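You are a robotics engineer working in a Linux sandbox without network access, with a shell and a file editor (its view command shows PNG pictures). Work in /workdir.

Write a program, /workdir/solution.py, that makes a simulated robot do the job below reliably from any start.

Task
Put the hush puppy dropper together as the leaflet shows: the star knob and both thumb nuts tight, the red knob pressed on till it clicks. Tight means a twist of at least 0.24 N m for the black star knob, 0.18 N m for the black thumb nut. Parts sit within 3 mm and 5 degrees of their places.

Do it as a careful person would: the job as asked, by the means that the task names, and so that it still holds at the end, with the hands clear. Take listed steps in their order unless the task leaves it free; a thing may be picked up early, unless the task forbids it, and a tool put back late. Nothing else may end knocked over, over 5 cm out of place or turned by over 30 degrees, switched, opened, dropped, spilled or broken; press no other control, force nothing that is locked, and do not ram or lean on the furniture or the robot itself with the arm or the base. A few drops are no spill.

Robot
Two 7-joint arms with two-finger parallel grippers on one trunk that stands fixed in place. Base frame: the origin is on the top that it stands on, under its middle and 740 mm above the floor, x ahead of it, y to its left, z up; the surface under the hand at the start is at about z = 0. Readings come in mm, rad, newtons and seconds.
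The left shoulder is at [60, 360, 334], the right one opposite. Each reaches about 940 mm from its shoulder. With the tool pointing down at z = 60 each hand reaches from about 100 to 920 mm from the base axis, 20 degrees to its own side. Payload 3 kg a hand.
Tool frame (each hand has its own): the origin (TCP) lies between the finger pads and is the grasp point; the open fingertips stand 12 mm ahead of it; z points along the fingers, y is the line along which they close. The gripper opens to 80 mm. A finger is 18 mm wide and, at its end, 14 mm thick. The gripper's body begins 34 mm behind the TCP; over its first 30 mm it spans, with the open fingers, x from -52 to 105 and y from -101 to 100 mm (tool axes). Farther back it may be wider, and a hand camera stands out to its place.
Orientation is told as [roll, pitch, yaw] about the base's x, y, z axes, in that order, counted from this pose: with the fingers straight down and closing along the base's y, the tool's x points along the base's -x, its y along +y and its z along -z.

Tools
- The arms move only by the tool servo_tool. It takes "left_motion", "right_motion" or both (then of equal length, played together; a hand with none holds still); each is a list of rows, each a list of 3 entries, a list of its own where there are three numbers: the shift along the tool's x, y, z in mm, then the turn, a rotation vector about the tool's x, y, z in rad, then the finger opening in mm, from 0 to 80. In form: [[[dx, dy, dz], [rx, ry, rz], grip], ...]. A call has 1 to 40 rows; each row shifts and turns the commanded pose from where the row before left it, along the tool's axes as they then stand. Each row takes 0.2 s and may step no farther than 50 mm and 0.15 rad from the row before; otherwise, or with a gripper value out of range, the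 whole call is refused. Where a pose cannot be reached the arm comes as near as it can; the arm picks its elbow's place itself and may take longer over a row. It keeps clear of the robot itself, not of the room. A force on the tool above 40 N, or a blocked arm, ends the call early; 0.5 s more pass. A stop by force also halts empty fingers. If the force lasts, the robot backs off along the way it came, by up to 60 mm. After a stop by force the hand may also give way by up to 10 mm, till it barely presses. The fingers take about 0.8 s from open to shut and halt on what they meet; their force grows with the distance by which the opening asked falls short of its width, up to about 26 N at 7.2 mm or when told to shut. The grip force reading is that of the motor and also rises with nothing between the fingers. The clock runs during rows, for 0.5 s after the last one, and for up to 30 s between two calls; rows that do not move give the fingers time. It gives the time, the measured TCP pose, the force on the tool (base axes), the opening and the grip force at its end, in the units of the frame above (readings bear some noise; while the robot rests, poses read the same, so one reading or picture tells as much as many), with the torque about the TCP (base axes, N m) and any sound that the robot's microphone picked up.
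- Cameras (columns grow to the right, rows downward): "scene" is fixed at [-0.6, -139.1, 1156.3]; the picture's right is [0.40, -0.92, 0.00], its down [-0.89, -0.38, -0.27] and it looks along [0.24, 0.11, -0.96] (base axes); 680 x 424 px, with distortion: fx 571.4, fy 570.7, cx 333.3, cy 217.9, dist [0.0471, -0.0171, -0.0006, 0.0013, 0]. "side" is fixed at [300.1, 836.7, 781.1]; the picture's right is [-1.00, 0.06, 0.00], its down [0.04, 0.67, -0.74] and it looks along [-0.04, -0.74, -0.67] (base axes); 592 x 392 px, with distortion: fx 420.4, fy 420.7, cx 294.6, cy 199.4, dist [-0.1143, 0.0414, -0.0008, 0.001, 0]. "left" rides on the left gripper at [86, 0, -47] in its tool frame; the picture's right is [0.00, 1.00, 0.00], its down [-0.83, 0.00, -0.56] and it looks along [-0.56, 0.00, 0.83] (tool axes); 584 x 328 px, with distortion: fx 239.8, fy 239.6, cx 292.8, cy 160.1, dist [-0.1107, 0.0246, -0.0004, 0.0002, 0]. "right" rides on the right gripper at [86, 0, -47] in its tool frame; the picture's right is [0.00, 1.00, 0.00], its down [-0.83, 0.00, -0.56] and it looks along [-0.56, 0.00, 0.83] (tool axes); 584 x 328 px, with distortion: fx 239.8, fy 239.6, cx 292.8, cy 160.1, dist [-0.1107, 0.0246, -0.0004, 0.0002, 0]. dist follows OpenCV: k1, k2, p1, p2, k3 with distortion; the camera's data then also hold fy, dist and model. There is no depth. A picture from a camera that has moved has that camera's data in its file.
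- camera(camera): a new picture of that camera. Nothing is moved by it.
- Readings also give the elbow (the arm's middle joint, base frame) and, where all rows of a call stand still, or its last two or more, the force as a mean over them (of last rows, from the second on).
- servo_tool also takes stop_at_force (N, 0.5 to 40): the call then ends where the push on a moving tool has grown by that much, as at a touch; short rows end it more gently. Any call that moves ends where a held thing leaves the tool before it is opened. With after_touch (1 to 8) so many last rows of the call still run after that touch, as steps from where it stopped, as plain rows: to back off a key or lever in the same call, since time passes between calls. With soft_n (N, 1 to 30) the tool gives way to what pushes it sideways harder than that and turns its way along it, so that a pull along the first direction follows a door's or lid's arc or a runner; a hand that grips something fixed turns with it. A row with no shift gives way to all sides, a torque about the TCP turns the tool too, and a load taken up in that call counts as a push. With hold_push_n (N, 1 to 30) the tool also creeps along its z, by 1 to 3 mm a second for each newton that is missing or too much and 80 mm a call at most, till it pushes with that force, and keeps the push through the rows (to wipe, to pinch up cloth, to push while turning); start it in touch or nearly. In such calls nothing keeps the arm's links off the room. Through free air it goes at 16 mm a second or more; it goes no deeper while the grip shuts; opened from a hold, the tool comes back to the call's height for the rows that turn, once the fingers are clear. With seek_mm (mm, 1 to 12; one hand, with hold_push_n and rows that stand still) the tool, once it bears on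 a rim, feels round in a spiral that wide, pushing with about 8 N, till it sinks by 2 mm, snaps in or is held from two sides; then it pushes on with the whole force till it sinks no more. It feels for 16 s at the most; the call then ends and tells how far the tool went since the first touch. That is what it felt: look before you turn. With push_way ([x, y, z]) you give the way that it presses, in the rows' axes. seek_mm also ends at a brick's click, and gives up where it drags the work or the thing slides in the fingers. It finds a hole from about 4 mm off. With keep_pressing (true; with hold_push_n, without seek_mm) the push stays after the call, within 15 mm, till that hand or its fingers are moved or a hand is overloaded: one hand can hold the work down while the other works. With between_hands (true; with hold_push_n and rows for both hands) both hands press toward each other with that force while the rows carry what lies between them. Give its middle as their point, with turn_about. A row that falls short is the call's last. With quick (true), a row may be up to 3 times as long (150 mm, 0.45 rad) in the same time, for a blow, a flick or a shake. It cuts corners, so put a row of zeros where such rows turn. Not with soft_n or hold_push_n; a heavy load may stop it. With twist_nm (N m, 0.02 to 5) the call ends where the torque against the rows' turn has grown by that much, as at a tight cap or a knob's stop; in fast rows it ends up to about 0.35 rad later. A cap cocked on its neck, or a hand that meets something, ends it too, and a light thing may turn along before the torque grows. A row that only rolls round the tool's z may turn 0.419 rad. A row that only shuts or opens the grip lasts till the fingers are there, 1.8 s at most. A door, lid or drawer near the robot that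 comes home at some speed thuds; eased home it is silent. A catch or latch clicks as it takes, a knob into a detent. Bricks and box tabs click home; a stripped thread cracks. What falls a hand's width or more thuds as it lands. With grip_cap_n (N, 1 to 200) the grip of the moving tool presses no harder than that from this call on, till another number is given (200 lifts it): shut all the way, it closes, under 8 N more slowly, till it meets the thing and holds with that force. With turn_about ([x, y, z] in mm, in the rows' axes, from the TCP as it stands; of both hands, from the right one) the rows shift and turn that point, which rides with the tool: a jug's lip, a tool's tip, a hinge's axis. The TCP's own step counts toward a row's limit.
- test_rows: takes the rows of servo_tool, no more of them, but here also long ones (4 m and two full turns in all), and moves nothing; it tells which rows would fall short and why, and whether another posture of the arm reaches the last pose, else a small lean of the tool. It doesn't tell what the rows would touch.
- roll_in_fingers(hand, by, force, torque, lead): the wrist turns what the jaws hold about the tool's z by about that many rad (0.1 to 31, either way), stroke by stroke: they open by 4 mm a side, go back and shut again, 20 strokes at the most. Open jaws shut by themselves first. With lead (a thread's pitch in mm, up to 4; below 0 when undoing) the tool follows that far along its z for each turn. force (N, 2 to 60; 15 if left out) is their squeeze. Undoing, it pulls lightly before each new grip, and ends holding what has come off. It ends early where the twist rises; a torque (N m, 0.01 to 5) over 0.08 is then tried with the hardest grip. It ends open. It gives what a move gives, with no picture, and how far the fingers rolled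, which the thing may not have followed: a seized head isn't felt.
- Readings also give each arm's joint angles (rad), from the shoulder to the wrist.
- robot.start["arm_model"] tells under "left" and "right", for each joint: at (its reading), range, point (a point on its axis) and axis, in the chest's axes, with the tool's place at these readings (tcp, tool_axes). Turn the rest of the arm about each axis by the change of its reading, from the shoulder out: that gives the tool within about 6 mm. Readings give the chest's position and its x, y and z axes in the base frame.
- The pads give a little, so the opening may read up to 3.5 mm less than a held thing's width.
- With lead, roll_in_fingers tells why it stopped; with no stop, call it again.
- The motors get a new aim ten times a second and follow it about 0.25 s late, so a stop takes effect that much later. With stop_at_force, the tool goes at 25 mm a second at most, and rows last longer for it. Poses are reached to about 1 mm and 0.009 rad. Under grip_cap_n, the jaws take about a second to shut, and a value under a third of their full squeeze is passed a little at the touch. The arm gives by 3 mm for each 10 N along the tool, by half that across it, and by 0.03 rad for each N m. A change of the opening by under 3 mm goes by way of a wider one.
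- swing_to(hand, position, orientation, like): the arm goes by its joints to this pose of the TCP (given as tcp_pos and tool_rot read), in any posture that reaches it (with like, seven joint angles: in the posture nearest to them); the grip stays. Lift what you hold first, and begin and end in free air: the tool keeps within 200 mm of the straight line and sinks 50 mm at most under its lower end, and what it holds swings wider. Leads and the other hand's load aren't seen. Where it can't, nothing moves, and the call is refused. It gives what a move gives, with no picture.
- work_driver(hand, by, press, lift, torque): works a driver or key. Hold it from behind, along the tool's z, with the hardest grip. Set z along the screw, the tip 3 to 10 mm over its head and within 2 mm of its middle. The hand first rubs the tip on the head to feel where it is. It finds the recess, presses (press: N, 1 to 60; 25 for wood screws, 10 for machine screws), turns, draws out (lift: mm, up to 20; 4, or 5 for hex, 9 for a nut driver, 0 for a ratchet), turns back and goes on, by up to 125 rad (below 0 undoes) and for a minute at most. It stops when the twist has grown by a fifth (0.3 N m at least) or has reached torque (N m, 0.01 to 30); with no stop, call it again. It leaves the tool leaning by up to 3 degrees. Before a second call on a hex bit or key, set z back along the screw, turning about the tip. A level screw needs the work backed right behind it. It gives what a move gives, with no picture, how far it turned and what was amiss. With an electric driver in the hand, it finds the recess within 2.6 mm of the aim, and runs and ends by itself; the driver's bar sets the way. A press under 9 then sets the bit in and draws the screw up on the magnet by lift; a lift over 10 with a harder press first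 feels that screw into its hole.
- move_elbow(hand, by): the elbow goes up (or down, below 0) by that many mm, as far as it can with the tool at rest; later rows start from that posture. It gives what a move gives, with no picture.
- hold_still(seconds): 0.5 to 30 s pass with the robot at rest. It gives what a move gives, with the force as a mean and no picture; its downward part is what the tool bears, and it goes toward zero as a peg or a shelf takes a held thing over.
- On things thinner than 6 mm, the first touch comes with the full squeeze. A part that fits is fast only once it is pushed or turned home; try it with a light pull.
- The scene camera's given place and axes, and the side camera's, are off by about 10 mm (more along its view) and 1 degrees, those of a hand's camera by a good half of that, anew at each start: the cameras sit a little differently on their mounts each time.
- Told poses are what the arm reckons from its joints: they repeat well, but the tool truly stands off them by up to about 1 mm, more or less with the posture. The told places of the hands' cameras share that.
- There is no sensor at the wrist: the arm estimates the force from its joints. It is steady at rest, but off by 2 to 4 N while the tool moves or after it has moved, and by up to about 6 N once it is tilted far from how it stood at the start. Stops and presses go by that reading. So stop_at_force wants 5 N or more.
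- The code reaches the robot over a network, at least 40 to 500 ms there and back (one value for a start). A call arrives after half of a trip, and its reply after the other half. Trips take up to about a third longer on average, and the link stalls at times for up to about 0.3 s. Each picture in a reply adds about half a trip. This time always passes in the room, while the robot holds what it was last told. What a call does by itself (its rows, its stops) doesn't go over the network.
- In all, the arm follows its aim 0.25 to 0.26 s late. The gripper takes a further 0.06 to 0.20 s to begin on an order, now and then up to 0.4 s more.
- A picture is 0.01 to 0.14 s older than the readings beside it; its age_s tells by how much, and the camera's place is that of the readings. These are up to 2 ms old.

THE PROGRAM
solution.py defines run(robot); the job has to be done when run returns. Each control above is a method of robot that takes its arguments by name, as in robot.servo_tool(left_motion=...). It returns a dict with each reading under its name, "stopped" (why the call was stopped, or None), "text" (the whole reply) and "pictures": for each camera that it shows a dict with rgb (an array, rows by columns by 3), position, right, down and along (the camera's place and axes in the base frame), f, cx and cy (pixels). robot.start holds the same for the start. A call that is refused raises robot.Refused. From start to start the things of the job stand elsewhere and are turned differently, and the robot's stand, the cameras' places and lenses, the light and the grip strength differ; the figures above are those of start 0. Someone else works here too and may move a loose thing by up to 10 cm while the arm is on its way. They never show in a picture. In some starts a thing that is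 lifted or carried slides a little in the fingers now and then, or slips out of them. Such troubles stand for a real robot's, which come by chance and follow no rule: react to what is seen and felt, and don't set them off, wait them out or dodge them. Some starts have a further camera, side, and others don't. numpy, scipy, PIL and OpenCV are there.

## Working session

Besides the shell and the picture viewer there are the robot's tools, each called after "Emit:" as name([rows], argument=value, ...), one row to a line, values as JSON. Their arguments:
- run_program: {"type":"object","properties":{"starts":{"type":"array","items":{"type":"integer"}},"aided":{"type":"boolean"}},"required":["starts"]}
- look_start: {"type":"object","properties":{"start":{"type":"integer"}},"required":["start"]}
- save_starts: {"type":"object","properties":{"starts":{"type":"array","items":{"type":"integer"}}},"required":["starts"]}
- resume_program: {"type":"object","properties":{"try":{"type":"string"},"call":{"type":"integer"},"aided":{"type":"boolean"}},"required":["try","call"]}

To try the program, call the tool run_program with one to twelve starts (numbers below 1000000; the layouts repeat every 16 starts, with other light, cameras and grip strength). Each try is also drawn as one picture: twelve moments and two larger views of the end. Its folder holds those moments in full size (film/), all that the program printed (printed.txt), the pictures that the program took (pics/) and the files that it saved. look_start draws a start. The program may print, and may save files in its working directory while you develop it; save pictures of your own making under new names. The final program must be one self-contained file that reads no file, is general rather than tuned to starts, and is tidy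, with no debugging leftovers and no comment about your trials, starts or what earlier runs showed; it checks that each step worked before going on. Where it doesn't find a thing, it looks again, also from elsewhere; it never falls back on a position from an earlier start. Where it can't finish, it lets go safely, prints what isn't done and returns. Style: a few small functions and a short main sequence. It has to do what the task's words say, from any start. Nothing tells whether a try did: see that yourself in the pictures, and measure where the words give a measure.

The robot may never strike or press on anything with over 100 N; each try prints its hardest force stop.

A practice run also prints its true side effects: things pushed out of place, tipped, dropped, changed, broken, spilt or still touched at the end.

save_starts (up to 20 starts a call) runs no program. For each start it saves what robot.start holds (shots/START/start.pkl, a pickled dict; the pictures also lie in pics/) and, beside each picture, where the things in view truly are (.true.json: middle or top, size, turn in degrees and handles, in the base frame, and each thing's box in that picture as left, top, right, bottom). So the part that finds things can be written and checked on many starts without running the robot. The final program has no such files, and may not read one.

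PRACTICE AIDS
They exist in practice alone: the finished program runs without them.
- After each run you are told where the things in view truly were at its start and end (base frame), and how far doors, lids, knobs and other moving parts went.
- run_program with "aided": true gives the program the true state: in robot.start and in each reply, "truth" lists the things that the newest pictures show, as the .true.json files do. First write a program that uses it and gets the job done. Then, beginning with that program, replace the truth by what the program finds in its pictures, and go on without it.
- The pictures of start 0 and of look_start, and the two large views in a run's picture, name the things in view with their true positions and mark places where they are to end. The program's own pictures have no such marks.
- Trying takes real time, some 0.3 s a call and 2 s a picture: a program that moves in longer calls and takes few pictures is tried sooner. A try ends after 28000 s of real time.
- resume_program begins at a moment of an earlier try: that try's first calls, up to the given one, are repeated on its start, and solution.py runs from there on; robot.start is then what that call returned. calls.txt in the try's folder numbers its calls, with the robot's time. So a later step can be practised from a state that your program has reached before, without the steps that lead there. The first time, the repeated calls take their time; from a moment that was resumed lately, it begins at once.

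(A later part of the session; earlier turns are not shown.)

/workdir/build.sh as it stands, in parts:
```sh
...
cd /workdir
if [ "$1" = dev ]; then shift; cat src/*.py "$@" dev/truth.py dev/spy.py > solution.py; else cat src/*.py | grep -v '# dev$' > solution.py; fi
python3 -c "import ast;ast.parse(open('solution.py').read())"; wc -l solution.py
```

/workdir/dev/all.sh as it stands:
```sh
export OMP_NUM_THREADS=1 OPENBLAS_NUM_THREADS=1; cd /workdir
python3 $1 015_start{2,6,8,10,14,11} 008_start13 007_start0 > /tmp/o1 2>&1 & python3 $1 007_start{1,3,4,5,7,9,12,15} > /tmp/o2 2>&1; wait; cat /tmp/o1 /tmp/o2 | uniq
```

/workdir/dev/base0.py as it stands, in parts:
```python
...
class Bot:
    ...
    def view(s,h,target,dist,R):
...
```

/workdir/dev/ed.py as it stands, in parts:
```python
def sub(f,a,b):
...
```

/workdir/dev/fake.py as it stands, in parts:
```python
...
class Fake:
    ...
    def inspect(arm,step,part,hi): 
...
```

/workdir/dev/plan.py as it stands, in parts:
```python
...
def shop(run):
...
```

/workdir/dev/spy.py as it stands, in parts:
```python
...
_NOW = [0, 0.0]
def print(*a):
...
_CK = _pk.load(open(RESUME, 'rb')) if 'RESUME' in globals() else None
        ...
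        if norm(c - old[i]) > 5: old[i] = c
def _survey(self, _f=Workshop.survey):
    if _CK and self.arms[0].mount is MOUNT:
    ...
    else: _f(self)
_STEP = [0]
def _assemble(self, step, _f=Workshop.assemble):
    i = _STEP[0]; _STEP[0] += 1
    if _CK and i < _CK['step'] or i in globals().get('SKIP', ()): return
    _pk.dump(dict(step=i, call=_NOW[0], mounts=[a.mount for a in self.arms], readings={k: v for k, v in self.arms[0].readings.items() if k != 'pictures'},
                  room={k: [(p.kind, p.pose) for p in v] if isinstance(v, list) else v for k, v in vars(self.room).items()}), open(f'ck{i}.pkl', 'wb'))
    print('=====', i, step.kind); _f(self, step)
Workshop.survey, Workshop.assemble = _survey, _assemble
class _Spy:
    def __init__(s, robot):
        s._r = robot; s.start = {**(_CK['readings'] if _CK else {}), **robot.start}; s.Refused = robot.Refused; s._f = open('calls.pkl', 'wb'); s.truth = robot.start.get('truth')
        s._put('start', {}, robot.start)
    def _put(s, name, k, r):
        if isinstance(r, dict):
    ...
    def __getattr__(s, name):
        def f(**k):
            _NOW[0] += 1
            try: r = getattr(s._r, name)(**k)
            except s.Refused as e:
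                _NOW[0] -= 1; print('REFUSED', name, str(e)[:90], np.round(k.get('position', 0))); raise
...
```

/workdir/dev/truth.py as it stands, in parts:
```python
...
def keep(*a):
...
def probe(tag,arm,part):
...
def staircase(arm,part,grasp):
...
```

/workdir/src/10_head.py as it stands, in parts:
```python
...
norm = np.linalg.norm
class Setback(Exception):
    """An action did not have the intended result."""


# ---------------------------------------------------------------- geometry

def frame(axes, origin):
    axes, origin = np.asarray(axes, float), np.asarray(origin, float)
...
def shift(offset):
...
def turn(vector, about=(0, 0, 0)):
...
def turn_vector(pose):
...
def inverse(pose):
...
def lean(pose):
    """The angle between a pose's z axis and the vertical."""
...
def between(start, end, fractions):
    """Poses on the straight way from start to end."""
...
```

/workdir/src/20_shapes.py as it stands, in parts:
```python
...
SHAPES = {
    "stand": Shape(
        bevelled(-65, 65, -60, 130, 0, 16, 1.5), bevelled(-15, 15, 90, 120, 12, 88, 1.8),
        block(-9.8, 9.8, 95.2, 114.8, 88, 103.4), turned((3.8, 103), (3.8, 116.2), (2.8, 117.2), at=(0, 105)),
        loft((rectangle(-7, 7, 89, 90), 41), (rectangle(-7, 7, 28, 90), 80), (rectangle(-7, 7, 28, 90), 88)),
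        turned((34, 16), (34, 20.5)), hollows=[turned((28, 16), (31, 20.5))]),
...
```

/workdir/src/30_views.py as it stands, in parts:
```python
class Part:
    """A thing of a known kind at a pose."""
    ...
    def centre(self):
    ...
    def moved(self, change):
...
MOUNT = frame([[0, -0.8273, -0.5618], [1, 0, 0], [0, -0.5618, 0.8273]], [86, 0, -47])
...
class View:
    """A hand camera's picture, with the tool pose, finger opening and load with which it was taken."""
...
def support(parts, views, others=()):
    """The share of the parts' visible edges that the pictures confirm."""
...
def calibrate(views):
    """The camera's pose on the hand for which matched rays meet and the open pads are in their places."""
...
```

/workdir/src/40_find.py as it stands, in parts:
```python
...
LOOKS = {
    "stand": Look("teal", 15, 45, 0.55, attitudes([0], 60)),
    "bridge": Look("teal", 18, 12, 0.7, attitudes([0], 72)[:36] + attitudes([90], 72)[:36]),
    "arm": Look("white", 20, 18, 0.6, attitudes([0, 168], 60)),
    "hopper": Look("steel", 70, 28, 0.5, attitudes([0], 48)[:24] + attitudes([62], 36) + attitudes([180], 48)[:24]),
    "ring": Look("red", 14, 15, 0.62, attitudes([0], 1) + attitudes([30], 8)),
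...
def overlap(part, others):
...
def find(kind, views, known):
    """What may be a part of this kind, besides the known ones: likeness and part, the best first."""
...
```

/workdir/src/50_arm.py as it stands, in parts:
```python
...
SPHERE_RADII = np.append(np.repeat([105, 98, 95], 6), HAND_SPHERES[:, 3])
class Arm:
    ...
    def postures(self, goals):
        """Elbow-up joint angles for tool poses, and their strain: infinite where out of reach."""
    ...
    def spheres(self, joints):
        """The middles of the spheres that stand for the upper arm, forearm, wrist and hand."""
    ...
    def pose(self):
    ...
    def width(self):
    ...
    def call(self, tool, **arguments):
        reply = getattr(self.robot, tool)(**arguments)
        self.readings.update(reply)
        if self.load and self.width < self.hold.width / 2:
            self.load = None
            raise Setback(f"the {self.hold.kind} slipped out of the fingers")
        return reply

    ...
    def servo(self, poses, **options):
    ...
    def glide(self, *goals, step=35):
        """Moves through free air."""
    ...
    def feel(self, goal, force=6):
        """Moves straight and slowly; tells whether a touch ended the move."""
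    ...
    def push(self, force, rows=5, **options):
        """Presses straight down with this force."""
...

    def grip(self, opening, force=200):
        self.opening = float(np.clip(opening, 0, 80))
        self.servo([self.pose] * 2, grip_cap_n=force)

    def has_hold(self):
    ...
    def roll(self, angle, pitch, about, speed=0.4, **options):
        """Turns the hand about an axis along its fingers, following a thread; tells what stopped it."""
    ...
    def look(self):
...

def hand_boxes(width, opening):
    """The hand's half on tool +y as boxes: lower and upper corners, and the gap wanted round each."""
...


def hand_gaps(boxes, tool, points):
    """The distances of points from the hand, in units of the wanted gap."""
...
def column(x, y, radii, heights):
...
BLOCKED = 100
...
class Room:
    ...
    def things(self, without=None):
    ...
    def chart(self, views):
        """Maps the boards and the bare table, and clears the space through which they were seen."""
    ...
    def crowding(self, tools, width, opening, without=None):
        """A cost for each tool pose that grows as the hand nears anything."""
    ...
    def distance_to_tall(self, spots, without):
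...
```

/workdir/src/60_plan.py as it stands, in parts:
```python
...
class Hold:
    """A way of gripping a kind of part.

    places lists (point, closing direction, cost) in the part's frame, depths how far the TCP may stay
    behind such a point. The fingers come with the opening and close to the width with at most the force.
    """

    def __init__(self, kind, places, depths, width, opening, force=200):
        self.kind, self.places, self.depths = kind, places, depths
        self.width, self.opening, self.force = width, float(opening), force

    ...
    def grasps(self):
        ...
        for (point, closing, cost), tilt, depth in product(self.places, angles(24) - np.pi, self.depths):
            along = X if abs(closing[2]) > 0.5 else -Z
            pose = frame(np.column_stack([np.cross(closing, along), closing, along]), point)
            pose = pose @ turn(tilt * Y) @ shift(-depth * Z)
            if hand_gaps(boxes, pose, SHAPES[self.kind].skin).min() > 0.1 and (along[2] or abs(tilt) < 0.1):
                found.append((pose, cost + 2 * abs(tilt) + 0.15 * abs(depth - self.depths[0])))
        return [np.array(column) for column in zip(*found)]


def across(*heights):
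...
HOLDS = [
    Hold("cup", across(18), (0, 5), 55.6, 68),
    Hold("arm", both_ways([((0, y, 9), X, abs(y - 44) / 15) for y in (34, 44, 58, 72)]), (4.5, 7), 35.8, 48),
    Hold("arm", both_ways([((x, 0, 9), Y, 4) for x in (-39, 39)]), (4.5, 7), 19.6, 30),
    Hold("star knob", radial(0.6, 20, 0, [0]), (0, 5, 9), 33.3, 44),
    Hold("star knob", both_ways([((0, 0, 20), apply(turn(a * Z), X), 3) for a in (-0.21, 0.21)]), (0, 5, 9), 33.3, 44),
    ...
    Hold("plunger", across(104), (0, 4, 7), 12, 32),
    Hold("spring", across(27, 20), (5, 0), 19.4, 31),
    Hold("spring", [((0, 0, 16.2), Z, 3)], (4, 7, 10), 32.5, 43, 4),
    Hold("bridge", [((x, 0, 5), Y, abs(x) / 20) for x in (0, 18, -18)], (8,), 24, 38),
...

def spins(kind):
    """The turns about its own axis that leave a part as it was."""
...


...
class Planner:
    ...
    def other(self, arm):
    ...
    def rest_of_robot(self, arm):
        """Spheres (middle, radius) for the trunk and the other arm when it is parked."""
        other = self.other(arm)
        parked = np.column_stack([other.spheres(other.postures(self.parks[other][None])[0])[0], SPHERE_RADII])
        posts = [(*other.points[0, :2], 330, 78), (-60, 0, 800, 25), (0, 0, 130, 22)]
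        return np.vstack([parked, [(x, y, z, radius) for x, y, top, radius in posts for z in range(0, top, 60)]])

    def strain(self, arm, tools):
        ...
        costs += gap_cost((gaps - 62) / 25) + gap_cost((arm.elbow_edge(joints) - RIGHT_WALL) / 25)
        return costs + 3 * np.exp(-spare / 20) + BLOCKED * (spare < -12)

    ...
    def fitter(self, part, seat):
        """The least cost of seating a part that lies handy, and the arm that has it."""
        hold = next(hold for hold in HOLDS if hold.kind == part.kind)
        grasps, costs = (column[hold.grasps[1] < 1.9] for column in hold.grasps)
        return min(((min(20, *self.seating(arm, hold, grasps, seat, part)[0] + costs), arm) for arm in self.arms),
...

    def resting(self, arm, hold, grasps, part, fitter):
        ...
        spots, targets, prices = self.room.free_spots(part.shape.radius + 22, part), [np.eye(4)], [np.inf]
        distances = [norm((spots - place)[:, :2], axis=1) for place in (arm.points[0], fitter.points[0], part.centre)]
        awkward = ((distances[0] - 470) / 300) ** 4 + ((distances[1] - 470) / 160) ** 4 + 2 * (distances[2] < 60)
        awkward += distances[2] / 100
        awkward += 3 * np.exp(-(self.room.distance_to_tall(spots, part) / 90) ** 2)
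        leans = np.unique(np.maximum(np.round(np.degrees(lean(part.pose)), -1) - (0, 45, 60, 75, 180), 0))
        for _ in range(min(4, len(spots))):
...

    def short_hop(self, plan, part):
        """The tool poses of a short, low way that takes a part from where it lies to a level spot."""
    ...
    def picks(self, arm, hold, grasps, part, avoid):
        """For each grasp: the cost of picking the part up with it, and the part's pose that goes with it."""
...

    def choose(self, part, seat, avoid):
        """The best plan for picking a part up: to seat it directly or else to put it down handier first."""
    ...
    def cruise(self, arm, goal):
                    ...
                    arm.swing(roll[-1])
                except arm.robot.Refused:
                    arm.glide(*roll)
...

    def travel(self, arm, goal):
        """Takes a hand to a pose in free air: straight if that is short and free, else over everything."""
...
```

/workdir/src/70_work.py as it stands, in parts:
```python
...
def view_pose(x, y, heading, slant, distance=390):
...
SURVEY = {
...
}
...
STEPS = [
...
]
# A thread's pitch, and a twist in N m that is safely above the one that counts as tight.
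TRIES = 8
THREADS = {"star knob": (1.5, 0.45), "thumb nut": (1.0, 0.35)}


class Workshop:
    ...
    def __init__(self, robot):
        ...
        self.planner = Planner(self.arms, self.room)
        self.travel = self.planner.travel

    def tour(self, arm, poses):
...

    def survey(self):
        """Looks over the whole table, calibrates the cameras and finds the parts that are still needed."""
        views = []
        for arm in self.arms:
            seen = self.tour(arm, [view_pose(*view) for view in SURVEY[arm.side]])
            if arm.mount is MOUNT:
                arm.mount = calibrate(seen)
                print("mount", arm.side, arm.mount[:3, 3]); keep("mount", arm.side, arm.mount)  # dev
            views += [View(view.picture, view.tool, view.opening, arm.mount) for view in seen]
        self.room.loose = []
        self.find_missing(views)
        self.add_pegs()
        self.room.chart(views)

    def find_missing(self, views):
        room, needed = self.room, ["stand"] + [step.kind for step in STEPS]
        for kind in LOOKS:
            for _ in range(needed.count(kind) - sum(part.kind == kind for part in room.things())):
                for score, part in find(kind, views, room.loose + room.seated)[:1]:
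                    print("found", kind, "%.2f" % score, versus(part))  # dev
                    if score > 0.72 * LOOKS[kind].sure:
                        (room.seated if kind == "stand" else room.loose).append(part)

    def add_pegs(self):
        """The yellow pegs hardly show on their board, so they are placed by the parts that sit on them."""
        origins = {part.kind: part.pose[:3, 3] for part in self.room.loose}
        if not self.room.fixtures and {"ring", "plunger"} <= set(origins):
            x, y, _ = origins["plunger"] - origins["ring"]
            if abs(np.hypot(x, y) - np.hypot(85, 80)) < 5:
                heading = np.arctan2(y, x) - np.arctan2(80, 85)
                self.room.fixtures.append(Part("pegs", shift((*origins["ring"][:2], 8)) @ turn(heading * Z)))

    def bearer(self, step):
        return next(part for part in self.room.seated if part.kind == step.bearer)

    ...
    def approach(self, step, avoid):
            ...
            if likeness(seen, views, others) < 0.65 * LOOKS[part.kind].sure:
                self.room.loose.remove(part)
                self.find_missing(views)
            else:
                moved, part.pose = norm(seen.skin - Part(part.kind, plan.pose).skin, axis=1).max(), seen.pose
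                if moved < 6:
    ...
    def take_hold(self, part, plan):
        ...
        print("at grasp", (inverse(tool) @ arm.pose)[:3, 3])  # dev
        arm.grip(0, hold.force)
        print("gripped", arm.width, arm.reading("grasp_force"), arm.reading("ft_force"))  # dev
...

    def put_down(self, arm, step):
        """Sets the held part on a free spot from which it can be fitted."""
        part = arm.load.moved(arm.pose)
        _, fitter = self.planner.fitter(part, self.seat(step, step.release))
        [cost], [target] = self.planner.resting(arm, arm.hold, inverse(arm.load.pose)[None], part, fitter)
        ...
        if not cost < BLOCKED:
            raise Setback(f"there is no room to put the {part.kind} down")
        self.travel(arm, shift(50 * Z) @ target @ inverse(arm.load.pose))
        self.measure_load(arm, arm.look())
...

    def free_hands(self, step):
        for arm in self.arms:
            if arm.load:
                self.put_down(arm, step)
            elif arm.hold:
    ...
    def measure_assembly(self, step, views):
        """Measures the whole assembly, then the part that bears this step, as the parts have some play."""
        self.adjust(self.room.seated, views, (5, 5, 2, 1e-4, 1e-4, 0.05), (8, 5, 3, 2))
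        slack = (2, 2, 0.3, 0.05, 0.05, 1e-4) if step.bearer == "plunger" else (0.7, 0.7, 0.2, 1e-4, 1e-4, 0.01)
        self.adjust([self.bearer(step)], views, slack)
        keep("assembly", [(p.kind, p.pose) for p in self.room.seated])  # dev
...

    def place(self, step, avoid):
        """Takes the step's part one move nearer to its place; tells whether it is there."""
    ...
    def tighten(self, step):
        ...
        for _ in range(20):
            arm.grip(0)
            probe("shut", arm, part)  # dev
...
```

```bash
cd /workdir && python3 tab.py 1 4 11 14 | cut -c1-200; python3 -c "
import pickle
s=pickle.load(open('shots/0/start.pkl','rb'))
import numpy as np
np.set_printoptions(precision=2,suppress=True)
for k,v in s['arm_model']['left'].items(): print(k,np.array(v).tolist())
"
```

```text
dropper stand
   1 [380, 215, 59] [130, 190, 117] -90 0 [0, 117] 
   4 [380, 200, 59] [130, 190, 117] -90 0 [0, 117] 
   11 [374, 145, 59] [130, 190, 117] -91 0 [0, 117] 
   14 [375, 204, 59] [130, 190, 117] -101 0 [0, 117] 
white drip cup
   1 [435, -115, 21] [57, 57, 26] -90 0 [8, 34] 
   4 [392, -104, 21] [57, 57, 26] 13 0 [8, 34] 
   11 [226, 32, 21] [57, 57, 26] 167 0 [8, 34] 
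   14 [336, -185, 17] [57, 57, 26] 73 9 [-2, 36] 
hopper arm
   1 [254, 387, 30] [100, 150, 44] -98 0 [8, 52] 
   4 [417, 371, 30] [100, 150, 44] -114 0 [8, 52] 
   11 [259, 311, 30] [100, 150, 44] -94 0 [8, 52] 
   14 [309, 375, 30] [100, 150, 44] -90 0 [8, 52] 
white nozzle
   1 [247, 86, 36] [46, 46, 56] 138 0 [8, 64] 
   4 [211, 165, 28] [46, 46, 56] 144 0 [0, 56] 
   11 [128, -179, 28] [46, 46, 56] 107 0 [0, 56] 
   14 [364, -107, 36] [46, 46, 56] -178 0 [8, 64] 
red sealing ring
   1 [360, -30, 19] [47, 47, 5] -90 0 [16, 21] 
   4 [360, -30, 19] [47, 47, 5] -90 0 [16, 21] 
   11 [360, -80, 19] [47, 47, 5] -90 0 [16, 21] 
   14 [360, -30, 19] [47, 47, 5] -90 0 [16, 21] 
batter hopper
   1 [284, 622, 45] [164, 104, 103] -5 62 [-38, 128] 
   4 [375, 556, 60] [164, 104, 103] 143 0 [8, 111] 
   11 [453, 319, 60] [164, 104, 103] 87 0 [8, 111] 
   14 [397, 558, 60] [164, 104, 103] 14 0 [8, 111] 
valve plunger
   1 [445, 50, 72] [28, 28, 128] -90 0 [8, 136] 
   4 [445, 50, 72] [28, 28, 128] -90 0 [8, 136] 
   11 [445, 0, 72] [28, 28, 128] -90 0 [8, 136] 
   14 [445, 50, 72] [28, 28, 128] -90 0 [8, 136] 
valve spring
   1 [414, -236, 16] [20, 20, 32] -62 0 [0, 33] 
   4 [461, -188, 9] [20, 20, 32] 3 90 [-4, 22] 
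   11 [95, 27, 16] [20, 20, 32] 0 0 [0, 33] 
   14 [170, 82, 16] [20, 20, 32] 98 0 [0, 33] 
teal bridge
   1 [310, -35, 21] [164, 24, 10] -90 0 [16, 26] 
   4 [310, -35, 21] [164, 24, 10] -90 0 [16, 26] 
   11 [310, -85, 21] [164, 24, 10] -90 0 [16, 26] 
   14 [310, -35, 21] [164, 24, 10] -90 0 [16, 26] 
black star knob
   1 [210, 171, 14] [36, 36, 28] 152 0 [0, 28] 
   4 [329, -210, 14] [36, 36, 28] -47 0 [0, 28] 
   11 [421, -72, 22] [36, 36, 28] 10 0 [8, 36] 
   14 [228, 127, 14] [36, 36, 28] -118 0 [0, 28] 
black thumb nut
   1 [226, -220, 7] [28, 28, 14] -117 0 [0, 14] 
   1 [364, -167, 11] [28, 28, 14] -16 47 [-7, 29] 
   4 [143, 232, 7] [28, 28, 14] -73 0 [0, 14] 
   4 [318, 100, 10] [28, 28, 14] -124 33 [-6, 26] 
   11 [346, -278, 7] [28, 28, 14] -175 0 [0, 14] 
   11 [137, -261, 7] [28, 28, 14] 137 0 [0, 14] 
   14 [208, 274, 7] [28, 28, 14] -146 0 [0, 14] 
   14 [417, -176, 7] [28, 28, 14] 41 0 [0, 14] 
red lift knob
   1 [173, -137, 19] [33, 33, 37] -164 0 [0, 37] 
   4 [140, 79, 19] [33, 33, 37] -49 0 [0, 37] 
   11 [277, -205, 27] [33, 33, 37] 96 0 [8, 45] 
   14 [218, -218, 19] [33, 33, 37] 152 0 [0, 37] 
dropper leaflet
   1 [609, -62, 133] [420, 193, 265] -91 0 [0, 265] 
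   4 [600, -65, 133] [420, 193, 265] -90 0 [0, 265] 
   11 [608, -72, 133] [420, 193, 265] -92 0 [0, 265] 
   14 [611, -47, 133] [420, 193, 265] -89 0 [0, 265] 
yellow parts board
   1 [357, 452, 4] [250, 260, 8] -82 0 [0, 8] 
   4 [401, 437, 4] [250, 260, 8] -87 0 [0, 8] 
yellow peg board
   1 [350, -35, 14] [250, 260, 28] -90 0 [0, 28] 
   4 [350, -35, 14] [250, 260, 28] -90 0 [0, 28] 
   11 [350, -85, 14] [250, 260, 28] -90 0 [0, 28] 
   14 [350, -35, 14] [250, 260, 28] -90 0 [0, 28] 
at [0.51784, -0.1309, 0.09739, 2.04954, 0.01361, 1.22208, 0.60947]
range [[-2.86234, 2.86234], [-1.72788, 1.72788], [-2.86234, 2.86234], [0.10472, 3.03687], [-2.86234, 2.86234], [-0.57596, 3.12414], [-3.64774, 2.07694]]
point [[60.0, 360.0, 0.0], [60.0, 360.0, 0.0], [24.2, 380.4, 313.3], [90.9, 333.1, 324.0], [409.3, 109.4, 270.5], [409.3, 109.4, 270.5], [481.4, 59.0, 163.5]]
axis [[0.0, 0.0, -1.0], [0.4951, 0.8688, 0.0], [0.1134, -0.0646, -0.9914], [0.5764, 0.817, 0.0127], [-0.7705, 0.5383, 0.3414], [0.5727, 0.8198, -0.0002], [-0.0001, 0.0003, 1.0]]
slides [False, False, False, False, False, False, False]
tcp [481.4, 58.9, 63.5]
tool_axes [[-1.0, 0.0002, -0.0001], [0.0002, 1.0, -0.0003], [0.0001, -0.0003, -1.0]]
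```

```bash
cd /workdir && export OMP_NUM_THREADS=1 OPENBLAS_NUM_THREADS=1 && cat > /tmp/t.py <<'E'
NOMAIN=1
exec(open('/workdir/dev/plan.py').read())
w=shop('015_start11'); 
for step in STEPS[:9]:
    w.room.loose.remove(next(p for p in w.room.loose if p.kind==step.kind)); w.room.seated.append(Part(step.kind,w.seat(step)))
part=min((p for p in w.room.loose if p.kind=='thumb nut'),key=lambda p:p.centre[0]); print(part.centre)
arm=w.arms[0]; hold=next(h for h in HOLDS if h.kind==part.kind); held,base=hold.grasps
for skew in (0,.3,-.3):
  tools=((part.pose@spins(part.kind)@turn(skew*Y,part.shape.centre))@held[:,None]).reshape(-1,4,4); tools=tools[lean(tools)>1.4]
  cr=w.room.crowding(tools,hold.width,hold.opening,part); tools=tools[cr<BLOCKED]; cr=cr[cr<BLOCKED]
  q,c=arm.postures(tools); sp=arm.spheres(q); robot=w.planner.rest_of_robot(arm)
  D=(cdist(sp.reshape(-1,3),robot[:,:3])-robot[:,3]).reshape(len(tools),len(SPHERE_RADII),-1)-SPHERE_RADII[:,None]
  print('skew',skew,len(tools))
  for i in np.argsort(-D.min((1,2))+1000*(c>100))[:14]:
    print('spare %.0f'%D[i].min(),np.unravel_index(D[i].argmin(),D[i].shape),'crowd %.1f ik %.1f'%(cr[i],c[i]),'z',tools[i,:3,2],'x',tools[i,:3,0])
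E
python3 /tmp/t.py | sed 's/np.int64//g'; grep -h -i -e REFUSED runs/01[5-9]*/log.txt | cut -c1-170 | sed 's/^\[[0-9 ]*\]//' | sort | uniq -c | sort -rn | head
```

```text
[ 136.76 -261.3     6.84]
skew 0 34
spare -19 ((17), (25)) crowd 0.0 ik 0.0 z [-0.18 -0.18 -0.97] x [ 0.68  0.68 -0.26]
spare -19 ((17), (25)) crowd 0.0 ik 0.0 z [-0.13 -0.22 -0.97] x [ 0.48  0.84 -0.26]
spare -20 ((17), (25)) crowd 0.0 ik 0.0 z [-0.18 -0.18 -0.97] x [ 0.68  0.68 -0.26]
spare -20 ((17), (25)) crowd 0.0 ik 0.0 z [-0.13 -0.22 -0.97] x [ 0.48  0.84 -0.26]
spare -20 ((17), (25)) crowd 0.2 ik 0.0 z [-0.18 -0.18 -0.97] x [ 0.68  0.68 -0.26]
spare -20 ((17), (25)) crowd 0.2 ik 0.0 z [-0.13 -0.22 -0.97] x [ 0.48  0.84 -0.26]
spare -21 ((17), (25)) crowd 0.1 ik 0.0 z [-0.22 -0.13 -0.97] x [ 0.84  0.48 -0.26]
spare -21 ((17), (25)) crowd 0.1 ik 0.0 z [-0.07 -0.25 -0.97] x [ 0.25  0.93 -0.26]
spare -21 ((17), (25)) crowd 0.1 ik 0.0 z [-0.22 -0.13 -0.97] x [ 0.84  0.48 -0.26]
spare -21 ((17), (25)) crowd 0.1 ik 0.0 z [-0.07 -0.25 -0.97] x [ 0.25  0.93 -0.26]
spare -22 ((17), (25)) crowd 0.3 ik 0.0 z [-0.22 -0.13 -0.97] x [ 0.84  0.48 -0.26]
spare -22 ((17), (25)) crowd 0.3 ik 0.0 z [-0.07 -0.25 -0.97] x [ 0.25  0.93 -0.26]
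spare -24 ((17), (25)) crowd 0.3 ik 0.0 z [-0.25 -0.07 -0.97] x [ 0.93  0.25 -0.26]
spare -24 ((17), (25)) crowd 0.6 ik 0.0 z [-0.   -0.26 -0.97] x [ 0.    0.97 -0.26]
      1  REFUSED swing_to it found no way there; nothing moved [ 461. -282.  341.]
      1  REFUSED swing_to it found no way there; nothing moved [ 127. -179.  280.]Traceback (most recent call last):
  File "/tmp/t.py", line 11, in <module>
    q,c=arm.postures(tools); sp=arm.spheres(q); robot=w.planner.rest_of_robot(arm)
                                ~~~~~~~~~~~^^^
  File "/workdir/src/50_arm.py", line 51, in spheres
    links = np.linspace(points[:, [1, 3, 4]], points[:, [3, 4, 6]], 6, axis=2).reshape(len(joints), -1, 3)
ValueError: cannot reshape array of size 0 into shape (0,newaxis,3)
```

```bash
cd /workdir && grep -h 'adjust stand' runs/01[5-9]*/log.txt | sed 's/.*\] \(0\.[0-9]*\) at.*/\1/' | sort -n | awk '{a[NR]=$1} END{print NR,a[1],a[2],a[3],a[int(NR/10)],a[int(NR/2)],a[NR]}'; grep -h '\] seated' runs/017*/log.txt | sed 's/  */ /g' | awk '{print}' | sed 's/^\[[0-9 ]*\] seated //; s/\[.*\] \(0\.[0-9]*\) at.*/\1/' | sort | awk '{k=$1; v=$NF; s[k]=s[k]" "v} END{for(k in s) print k,s[k]}'; grep -h '\] seen' runs/017*/log.txt | sed 's/^\[[0-9 ]*\] seen //; s/ \[.*//' | sort | awk '{k=$1; v=$NF; s[k]=s[k]" "v} END{for(k in s) print k,s[k]}'; cat dev/slips.py dev/t19.py; ls runs
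```

```text
0      
star  0.28 0.51 0.57 0.58 0.58 0.59
hopper  0.61 0.61 0.68
red  0.69
ring  0.25 0.27 0.32 0.42 0.85
arm  0.62 0.62 0.66 0.67 0.68 0.70
thumb  0.16 0.22 0.47 0.73
plunger  0.29 0.40 0.44
cup  0.83 0.84 0.85 0.85 0.85 0.86 0.86 0.86
bridge  0.68 0.70 0.72
spring  0.44 0.57 0.69
nozzle  0.55 0.55 0.58 0.63 0.64 0.73
star  0.34 0.51 0.52 0.54 0.55 0.57 0.57 0.57 0.58 0.60 0.61 0.64
hopper  0.57 0.62 0.65
red  0.78
ring  0.63 0.68 0.68 0.73 0.73 0.74 0.78 0.79 0.81 0.83 0.84 0.85 0.85
arm  0.62 0.63 0.66 0.67 0.67 0.71 0.72 0.73
thumb  0.73 0.77 0.79 0.80 0.81 0.83 0.85
plunger  0.57 0.57 0.59
cup  0.01 0.83 0.84 0.84 0.85 0.85 0.86 0.87 0.87 0.88
bridge  0.77 0.80 0.82 0.86
spring  0.57 0.58 0.68
nozzle  0.52 0.53 0.64 0.70 0.72 0.76
# true in-hand slides per carry (aided runs)
exec(open('/workdir/dev/lib.py').read())
for run in sys.argv[1:]:
    C=[c for c in calls(run) if isinstance(c[2],dict)]; held=None; out=[]; n_car=0
    for i,(n,k,r) in enumerate(C):
        if 'left_tcp_pos' not in r: continue
        h=next((s for s in('left','right') if s+'_motion' in k),None)
        if n=='servo_tool' and 'grip_cap_n' in k:
            held=None
            if k[h+'_motion'][0][2]==0: held=dict(h=h,t=r['time_s'],rel=None,d=0,p=np.array(r[h+'_tcp_pos']),name=None); n_car+=1
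        if held and ('stop_at_force' in k or 'hold_push_n' in k): held=None
        if held:
            T=toolpose(r,held['h']); held['d']+=norm(T[:3,3]-held['p']); held['p']=T[:3,3]
            P=[t for t in r.get('truth',[]) if t['name'] in _NAMES and held['name'] in(None,t['name'])]
            if P:
                t=min(P,key=lambda t:norm(t['centre']-T[:3,3])); held['name']=t['name']; rel=apply(inverse(T),t['centre'])
                if held['rel'] is not None and norm(rel-held['rel'])>2.2: out.append(f"   {i} {t['name']} +{r['time_s']-held['t']:.1f}s {held['d']:.0f}mm z={T[2,3]:.0f} d={(rel-held['rel']).round(1)} tilt {t['tilt']} {n}"); held['rel']=rel
                if held['rel'] is None: held['rel']=rel
    print(run,n_car,'carries, grip',max(r.get('right_grasp_force',0) for _,_,r in C)); [print(o) for o in out[:8]]
exec(open('/workdir/dev/lib.py').read())
for run in sys.argv[1:]:
    C=calls(run); out=[]
    for n in range(2,12):
        fn=f'/workdir/runs/{run}/ck{n}.pkl'
        if not os.path.exists(fn): break
        i=pickle.load(open(fn,'rb'))['call']; T={t['name']:t for _,_,r in C[i-8:i+1] for t in r.get('truth',[])}
        s,a=T['dropper stand'],T['hopper arm']; out.append(f"{n}:{s['yaw']:.0f}/{a['yaw']-s['yaw']:+.0f}")
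    print(run,*out)
003_start0
004_start13
004_start7
005_start13
006_start13
007_start0
007_start1
007_start11
007_start12
007_start13
007_start15
007_start3
007_start4
007_start5
007_start7
007_start8
007_start9
008_start11
008_start13
009_start11
009_start2
010_start13
011_start13
012_start18
012_start2
013_start18
013_start2
014_start18
014_start2
015_start10
015_start11
015_start14
015_start2
015_start6
015_start8
016_start10
016_start11
017_start0
017_start10
017_start12
017_start2
017_start3
017_start5
017_start6
017_start8
018_start2
019_start2
```

```bash
cd /workdir && cp -r src /tmp/src_bak_ctx5 && cat > /tmp/e.py <<'E'
exec(open('/workdir/dev/ed.py').read())
A,P,W='src/50_arm.py','src/60_plan.py','src/70_work.py'
sub(A,'''        reply = getattr(self.robot, tool)(**arguments)
        self.readings.update(reply)
''','''        try:
            reply = getattr(self.robot, tool)(**arguments)
        except self.robot.Refused as refusal:
            raise Refusal(f"{tool} was refused ({refusal})") from refusal
        self.readings.update(reply)
''')
sub('src/10_head.py','''    """An action did not have the intended result."""
''','''    """An action did not have the intended result."""


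class Refusal(Setback):
    """The robot did not take an order."""
''')
sub(P,'except arm.robot.Refused:','except Refusal:')
sub(A,'''    def grip(self, opening, force=200):
        self.opening = float(np.clip(opening, 0, 80))
        self.servo([self.pose] * 2, grip_cap_n=force)
''','''    def grip(self, opening):
        self.opening = float(opening)
        self.servo([self.pose] * 2, grip_cap_n=200)
''')
sub(P,'''behind such a point. The fingers come with the opening and close to the width with at most the force.''','''behind such a point. The fingers come with the opening and close to the width.''')
sub(P,'width, opening, force=200):','width, opening):')
sub(P,'self.width, self.opening, self.force = width, float(opening), force','self.width, self.opening = width, float(opening)')
sub(P,'''across(27, 20), (5, 0), 19.4, 31),
    Hold("spring", [((0, 0, 16.2), Z, 3)], (4, 7, 10), 32.5, 43, 4),''','''across(27, 20), (5, 0, 9), 19.4, 31),''')
sub(P,'''            along = X if abs(closing[2]) > 0.5 else -Z
            pose = frame(np.column_stack([np.cross(closing, along), closing, along]), point)
            pose = pose @ turn(tilt * Y) @ shift(-depth * Z)
            if hand_gaps(boxes, pose, SHAPES[self.kind].skin).min() > 0.1 and (along[2] or abs(tilt) < 0.1):
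''','''            pose = frame(np.column_stack([np.cross(Z, closing), closing, -Z]), point)
            pose = pose @ turn(tilt * Y) @ shift(-depth * Z)
            if hand_gaps(boxes, pose, SHAPES[self.kind].skin).min() > 0.1:
''')
sub(P,'BLOCKED * (spare < -12)','BLOCKED * (spare < -25)')
sub(P,'''        distances = [norm((spots - place)[:, :2], axis=1) for place in (arm.points[0], fitter.points[0], part.centre)]
        awkward = ((distances[0] - 470) / 300) ** 4 + ((distances[1] - 470) / 160) ** 4 + 2 * (distances[2] < 60)
        awkward += distances[2] / 100
        awkward += 3 * np.exp(-(self.room.distance_to_tall(spots, part) / 90) ** 2)
''','''        places = np.array([arm.points[0], fitter.points[0], part.centre, self.room.seated[0].pose[:3, 3]])
        to_arm, to_fitter, to_part, to_dropper = cdist(places[:, :2], spots[:, :2])
        awkward = ((to_arm - 470) / 300) ** 4 + ((to_fitter - 470) / 160) ** 4 + 2 * (to_part < 60) + to_part / 100
        awkward += 3 * np.exp(-(self.room.distance_to_tall(spots, part) / 90) ** 2) + 6 * np.exp(-(to_dropper / 130) ** 2)
''')
sub(P,'''    def choose(self, part, seat, avoid):''','''    def access(self, part, *more_things):
        """The least cost of picking a part up, were these things in the room as well."""
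        hold = usual_hold(part.kind)
        self.room.fixtures += more_things
        cost = min(self.picks(arm, hold, hold.grasps[0], part, [])[0].min() for arm in self.arms)
        self.room.fixtures = [thing for thing in self.room.fixtures if thing not in more_things]
        return cost

    def choose(self, part, seat, avoid):''')
sub(P,'''        hold = next(hold for hold in HOLDS if hold.kind == part.kind)
        grasps, costs = (column[hold.grasps[1] < 1.9]''','''        hold = usual_hold(part.kind)
        grasps, costs = (column[hold.grasps[1] < 1.9]''')
sub(P,'''def spins(kind):''','''def usual_hold(kind):
    return next(hold for hold in HOLDS if hold.kind == kind)


def spins(kind):''')

sub(W,'''# A thread's pitch, and a twist in N m that is safely above the one that counts as tight.
TRIES = 8
THREADS = {"star knob": (1.5, 0.45), "thumb nut": (1.0, 0.35)}
''','''# A thread's pitch, the hand's stroke on it, and a twist in N m that is safely above the one that counts as tight.
Thread = namedtuple("Thread", "pitch stroke twist")
THREADS = {"star knob": Thread(1.5, 1.2 * np.pi, 0.45), "thumb nut": Thread(1.0, 1.45 * np.pi, 0.35)}
TRIES = 8
''')
between(W,'    def survey(self):','    def find_missing','''    def survey(self):
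        """Looks over the whole table, from other places each time, and finds the parts that are still needed."""
        room, views = self.room, []
        for arm in self.arms:
            scatter = np.multiply((25, 25, 0.2, 0.05), arm.mount is not MOUNT)
            seen = self.tour(arm, [view_pose(*self.random.normal(view, scatter)) for view in SURVEY[arm.side]])
            if arm.mount is MOUNT:
                arm.mount = calibrate(seen)
                print("mount", arm.side, arm.mount[:3, 3]); keep("mount", arm.side, arm.mount)  # dev
            views += [View(view.picture, view.tool, view.opening, arm.mount) for view in seen]
        self.follow_stand(views)
        earlier, room.loose = room.loose, []
        self.find_missing(views)
        for part in earlier:
            if self.lacking(part.kind) and not overlap(part, room.things()):
                room.loose.append(part)
        self.add_pegs()
        room.chart(views)

    def lacking(self, kind):
        needed = ["stand"] + [step.kind for step in STEPS]
        return needed.count(kind) - sum(part.kind == kind for part in self.room.things())

    def follow_stand(self, views):
        """Finds the assembly anew if it is no longer where it was."""
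        seated = self.room.seated
        if seated and support(seated, views) < 0.3:
            changes = [np.eye(4)] + [stand.pose @ inverse(seated[0].pose) for _, stand in find("stand", views, [])]
            best = max(changes, key=lambda change: support([part.moved(change) for part in seated], views))
            print("follow stand", support(seated, views), best[:3, 3])  # dev
            for part in seated:
                part.pose = best @ part.pose

''')
sub(W,'''        room, needed = self.room, ["stand"] + [step.kind for step in STEPS]
        for kind in LOOKS:
            for _ in range(needed.count(kind) - sum(part.kind == kind for part in room.things())):''','''        room = self.room
        for kind in LOOKS:
            for _ in range(self.lacking(kind)):''')
sub(W,'''        self.travel = self.planner.travel
''','''        self.travel, self.random = self.planner.travel, np.random.default_rng(0)
        self.active, self.taken_at = None, None
''')
sub(W,'arm.grip(0, hold.force)','arm.grip(0)')
sub(W,'''        self.room.loose.remove(part)

    def let_go''','''        self.room.loose.remove(part)
        self.active, self.taken_at = arm, part.pose

    def let_go''')
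sub(W,'''            raise Setback(f"there is no room to put the {part.kind} down")
''','''            target = self.taken_at
''')
sub(W,'''        self.adjust(self.room.seated, views, (5, 5, 2, 1e-4, 1e-4, 0.05), (8, 5, 3, 2))
''','''        self.adjust(self.room.seated, views, (5, 5, 2, 1e-4, 1e-4, 0.05), (8, 5, 3, 2))
        self.follow_stand(views)
''')
between(W,'    def place(self, step, avoid):',None,'''    def lift(self, part, plan):
        self.take_hold(part, plan)
        plan.arm.glide(shift(50 * Z) @ plan.arm.pose, step=10)
        self.measure_load(plan.arm, plan.arm.look())

    def make_room(self, step, avoid):
        """Moves a part away that this step's part would shut in; tells whether there was none."""
        coming = Part(step.kind, self.seat(step))
        for part in self.room.loose:
            near = part.kind != step.kind and norm((part.centre - coming.centre)[:2]) < 200
            if near and self.planner.access(part, coming) > self.planner.access(part) + 5:
                print("make room", part.kind, part.centre)  # dev
                self.room.loose.sort(key=lambda other: other is not part)
                later = next(later for later in STEPS if later.kind == part.kind)
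                self.lift(*self.approach(later, avoid))
                return False
        return True

    def place(self, step, avoid):
        """Takes the step's part one move nearer to its place; tells whether it is there."""
        part, plan = self.approach(step, avoid)
        arm = plan.arm
        if part.kind == "ring" and any(norm(part.centre - pegs.pose[:3, 3]) < 15 for pegs in self.room.fixtures):
            # The peg inside the ring leaves the fingers only its very edge, so it is first moved to a level spot.
            way = self.planner.short_hop(plan, part)
            self.take_hold(part, plan)
            avoid.pop()
            arm.glide(*way, step=10)
            self.let_go(arm)
            return False
        self.lift(part, plan)
        avoid.pop()
        if not plan.direct:
            return False
        self.insert(arm, step)
        self.let_go(arm)
        if not self.inspect(arm, step, self.room.loose[0], 3.5 + (step.kind != "ring") * step.release):
            raise Setback(f"the {step.kind} does not sit right")
        self.room.seated.append(self.room.loose.pop(0))
        return True

    def tighten(self, step):
        """Screws the part that was placed last down, stroke by stroke, until it resists with the wanted twist."""
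        arm, part, thread, hold = self.active, self.room.seated[-1], THREADS[step.kind], usual_hold(step.kind)
        grasp, seat = hold.grasps[0][hold.grasps[1].argmin()], self.seat(step)
        poses = shift(seat[:3, 3]) @ turn(turn_vector(part.pose) * Z) @ spins(part.kind)
        lowest, axis = poses[abs(arm.postures(poses @ grasp)[0][:, 6] - 1.3).argmin()] @ grasp, inverse(grasp)[:3, 3]
        height = np.clip((part.pose - seat)[2, 3], 0, step.release + 1)
        arm.opening = hold.opening
        self.travel(arm, shift((height + 30) * Z) @ lowest)
        arm.hold, snug = hold, False
        arm.feel(shift(height * Z) @ lowest)
        for _ in range(20):
            arm.grip(0)
            probe("shut", arm, part)  # dev
            if not arm.has_hold():
                raise Setback(f"the fingers missed the {part.kind}")
            start, lead = arm.pose, thread.pitch * (arm.pose[2, 3] > lowest[2, 3])
            if snug and arm.roll(1.0, lead, axis, 0.05, twist_nm=thread.twist):
                probe("tight", arm, part); staircase(arm, part, grasp)  # dev
                self.let_go(arm)
                return self.inspect(arm, step, part, 2.5)
            snug = not snug and arm.roll(thread.stroke, lead, axis, twist_nm=0.25)
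            probe(f"turn {bool(snug)}", arm, part)  # dev
            arm.grip(hold.opening)
            arm.roll(0.5 - (turn_vector(inverse(start) @ arm.pose)[2] + 0.5) % (2 * np.pi), 0, axis)
        raise Setback(f"the {part.kind} does not get tight")

    def press_home(self, step):
        """Presses the knob down with the shut fingers until it clicks."""
        arm, part = self.active, self.room.seated[-1]
        arm.grip(0)
        top = shift(self.seat(step, 50)[:3, 3] - arm.pose[:3, 3]) @ arm.pose @ turn(np.cross(Z, -arm.pose[2, :3]))
        arm.glide(shift(12 * Z) @ top, step=10)
        arm.feel(shift(-6 * Z) @ top)
        probe("touch", arm, part)  # dev
        heard = None
        for force in (10, 15, 20, 25, 30):
            if not heard:
                heard = arm.push(force, 8).get("heard")
                probe(f"press {force} {heard}", arm, part)  # dev
        for _ in range(4):
            if not heard:
                heard = arm.call("servo_tool", **{f"{arm.side}_motion": [[[0, 0, 0.5], [0, 0, 0], 0]] * 2}).get("heard")
                probe(f"press more {heard}", arm, part)  # dev
        arm.glide(shift(50 * Z) @ top, step=10)
        arm.opening = 80.0
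        return self.inspect(arm, step, part, 3)

    def persist(self, action, step, *more):
        """Repeats an action until it has worked."""
        for _ in range(TRIES):
            try:
                self.free_hands()
                if action(step, *more):
                    return
            except Setback as setback:
                print(f"Setback with the {step.kind}: {setback}")
        raise Setback(f"the {step.kind} could not be fitted")

    def find_stand(self, _step):
        if not self.room.seated:
            self.survey()
        return bool(self.room.seated)

    def assemble(self, step):
        self.persist(self.find_stand, step)
        if step.kind in ("arm", "hopper"):
            self.persist(self.make_room, step, [])
        self.persist(self.place, step, [])
        if step.kind in THREADS:
            self.persist(self.tighten, step)
        elif step.kind == "red knob":
            self.persist(self.press_home, step)

    def stand_clear(self):
        """Puts down what is still held and takes the hands away from the work."""
        try:
            self.free_hands()
            for arm in self.arms:
                self.planner.park(arm)
        except Setback as setback:
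            print(f"The hands are not parked: {setback}")


def run(robot):
    workshop, to_do = Workshop(robot), list(STEPS)
    try:
        while to_do:
            workshop.assemble(to_do[0])
            to_do.pop(0)
        print("The dropper is assembled.")
    except Setback as setback:
        print(f"Stopped, as {setback}. Not done: {', '.join(step.kind for step in to_do)}.")
    workshop.stand_clear()
''')
sub(W,'''    def put_down(self, arm, step):
        """Sets the held part on a free spot from which it can be fitted."""
        part = arm.load.moved(arm.pose)
''','''    def put_down(self, arm):
        """Sets the held part on a free spot from which it can be fitted."""
        part, step = arm.load.moved(arm.pose), self.next_step(arm.load.kind)
''')
sub(W,'def free_hands(self, step):','def free_hands(self):')
sub(W,'self.put_down(arm, step)','self.put_down(arm)')
sub(W,'''                later = next(later for later in STEPS if later.kind == part.kind)
                self.lift(*self.approach(later, avoid))''','''                self.lift(*self.approach(self.next_step(part.kind), avoid))''')
sub(W,'''    def bearer(self, step):''','''    def next_step(self, kind):
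        return [step for step in STEPS if step.kind == kind][sum(part.kind == kind for part in self.room.seated)]

    def bearer(self, step):''')
sub(P,'''        other = self.other(arm)
        if goal is not self.parks[arm] and norm(other.pose - self.parks[other]) > 10:
            self.travel(other, self.parks[other])
''','''        if goal is not self.parks[arm]:
            self.park(self.other(arm))
''')
sub(P,'''    def travel(self, arm, goal):''','''    def park(self, arm):
        if norm(arm.pose - self.parks[arm]) > 10:
            self.travel(arm, self.parks[arm])

    def travel(self, arm, goal):''')
# harness
between('dev/spy.py','def _survey(self','class _Spy','''_STEP = [0]
def _assemble(self, step, _f=Workshop.assemble):
    i = _STEP[0]; _STEP[0] += 1
    if _CK and i == 0:
        for arm, m in zip(self.arms, _CK['mounts']): arm.mount = m
        for k, v in _CK['room'].items(): setattr(self.room, k, [Part(*p) for p in v] if isinstance(v, list) else v)
    elif i == 0: self.survey()
    if _CK and i < _CK['step'] or i in globals().get('SKIP', ()): return
    _pk.dump(dict(step=i, call=_NOW[0], mounts=[a.mount for a in self.arms], readings={k: v for k, v in self.arms[0].readings.items() if k != 'pictures'},
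                  room={k: [(p.kind, p.pose) for p in v] if isinstance(v, list) else v for k, v in vars(self.room).items()}), open(f'ck{i}.pkl', 'wb'))
    print('=====', i, step.kind); _f(self, step)
Workshop.assemble = _assemble
''')
sub('dev/spy.py',"            _NOW[0] += 1\n","            _NOW[0] += 1\n            if _NOW[1] > globals().get('LIMIT', 2600): raise RuntimeError('dev time limit')\n")
E
python3 /tmp/e.py && sed -i 's/or t.startswith((.Setback.,.A view.))/or t.startswith(("Setback","A view","make room"))/' dev/fake.py && time bash dev/all.sh dev/fake.py
```

```text
015_start2
   choose cup left total 7.6 direct fitter right 2.8 tilt 45 world 45 [ 0. -4. 22.]
   sim 604 cpu 71
015_start6
   sim 557 cpu 78
015_start8
   sim 546 cpu 41
015_start10
   sim 563 cpu 66
015_start14
   Setback with the cup: the right arm finds no way
   make room thumb nut [207.96 273.95   8.64]
Traceback (most recent call last):
  File "/workdir/dev/fake.py", line 48, in <module>
    try: w.assemble(step)
         ~~~~~~~~~~^^^^^^
  File "/workdir/src/70_work.py", line 379, in assemble
    self.persist(self.make_room, step, [])
    ~~~~~~~~~~~~^^^^^^^^^^^^^^^^^^^^^^^^^^
  File "/workdir/src/70_work.py", line 365, in persist
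    if action(step, *more):
       ~~~~~~^^^^^^^^^^^^^
  File "/workdir/src/70_work.py", line 285, in make_room
    self.lift(*self.approach(self.next_step(part.kind), avoid))
               ~~~~~~~~~~~~~^^^^^^^^^^^^^^^^^^^^^^^^^^^^^^^^^^
  File "/workdir/src/70_work.py", line 140, in approach
    plan = self.planner.choose(part, self.seat(step, step.release), avoid)
                                     ~~~~~~~~~^^^^^^^^^^^^^^^^^^^^
  File "/workdir/src/70_work.py", line 118, in seat
    return self.bearer(step).pose @ shift(step.place + height * Z)
           ~~~~~~~~~~~^^^^^^
  File "/workdir/src/70_work.py", line 115, in bearer
    return next(part for part in self.room.seated if part.kind == step.bearer)
StopIteration
007_start1
   choose hopper left total 14.5 direct fitter right 0.0 tilt 30 world 40 [-41.  29.  68.]
   sim 555 cpu 66
007_start3
   sim 567 cpu 61
007_start4
   make room thumb nut [318.05 100.89   9.89]
Traceback (most recent call last):
  File "/workdir/dev/fake.py", line 48, in <module>
    try: w.assemble(step)
         ~~~~~~~~~~^^^^^^
  File "/workdir/src/70_work.py", line 379, in assemble
    self.persist(self.make_room, step, [])
    ~~~~~~~~~~~~^^^^^^^^^^^^^^^^^^^^^^^^^^
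  File "/workdir/src/70_work.py", line 365, in persist
    if action(step, *more):
       ~~~~~~^^^^^^^^^^^^^
  File "/workdir/src/70_work.py", line 285, in make_room
    self.lift(*self.approach(self.next_step(part.kind), avoid))
               ~~~~~~~~~~~~~^^^^^^^^^^^^^^^^^^^^^^^^^^^^^^^^^^
  File "/workdir/src/70_work.py", line 140, in approach
    plan = self.planner.choose(part, self.seat(step, step.release), avoid)
                                     ~~~~~~~~~^^^^^^^^^^^^^^^^^^^^
  File "/workdir/src/70_work.py", line 118, in seat
    return self.bearer(step).pose @ shift(step.place + height * Z)
           ~~~~~~~~~~~^^^^^^
  File "/workdir/src/70_work.py", line 115, in bearer
    return next(part for part in self.room.seated if part.kind == step.bearer)
StopIteration
real	4m54.013s
user	7m32.046s
sys	0m0.733s
```

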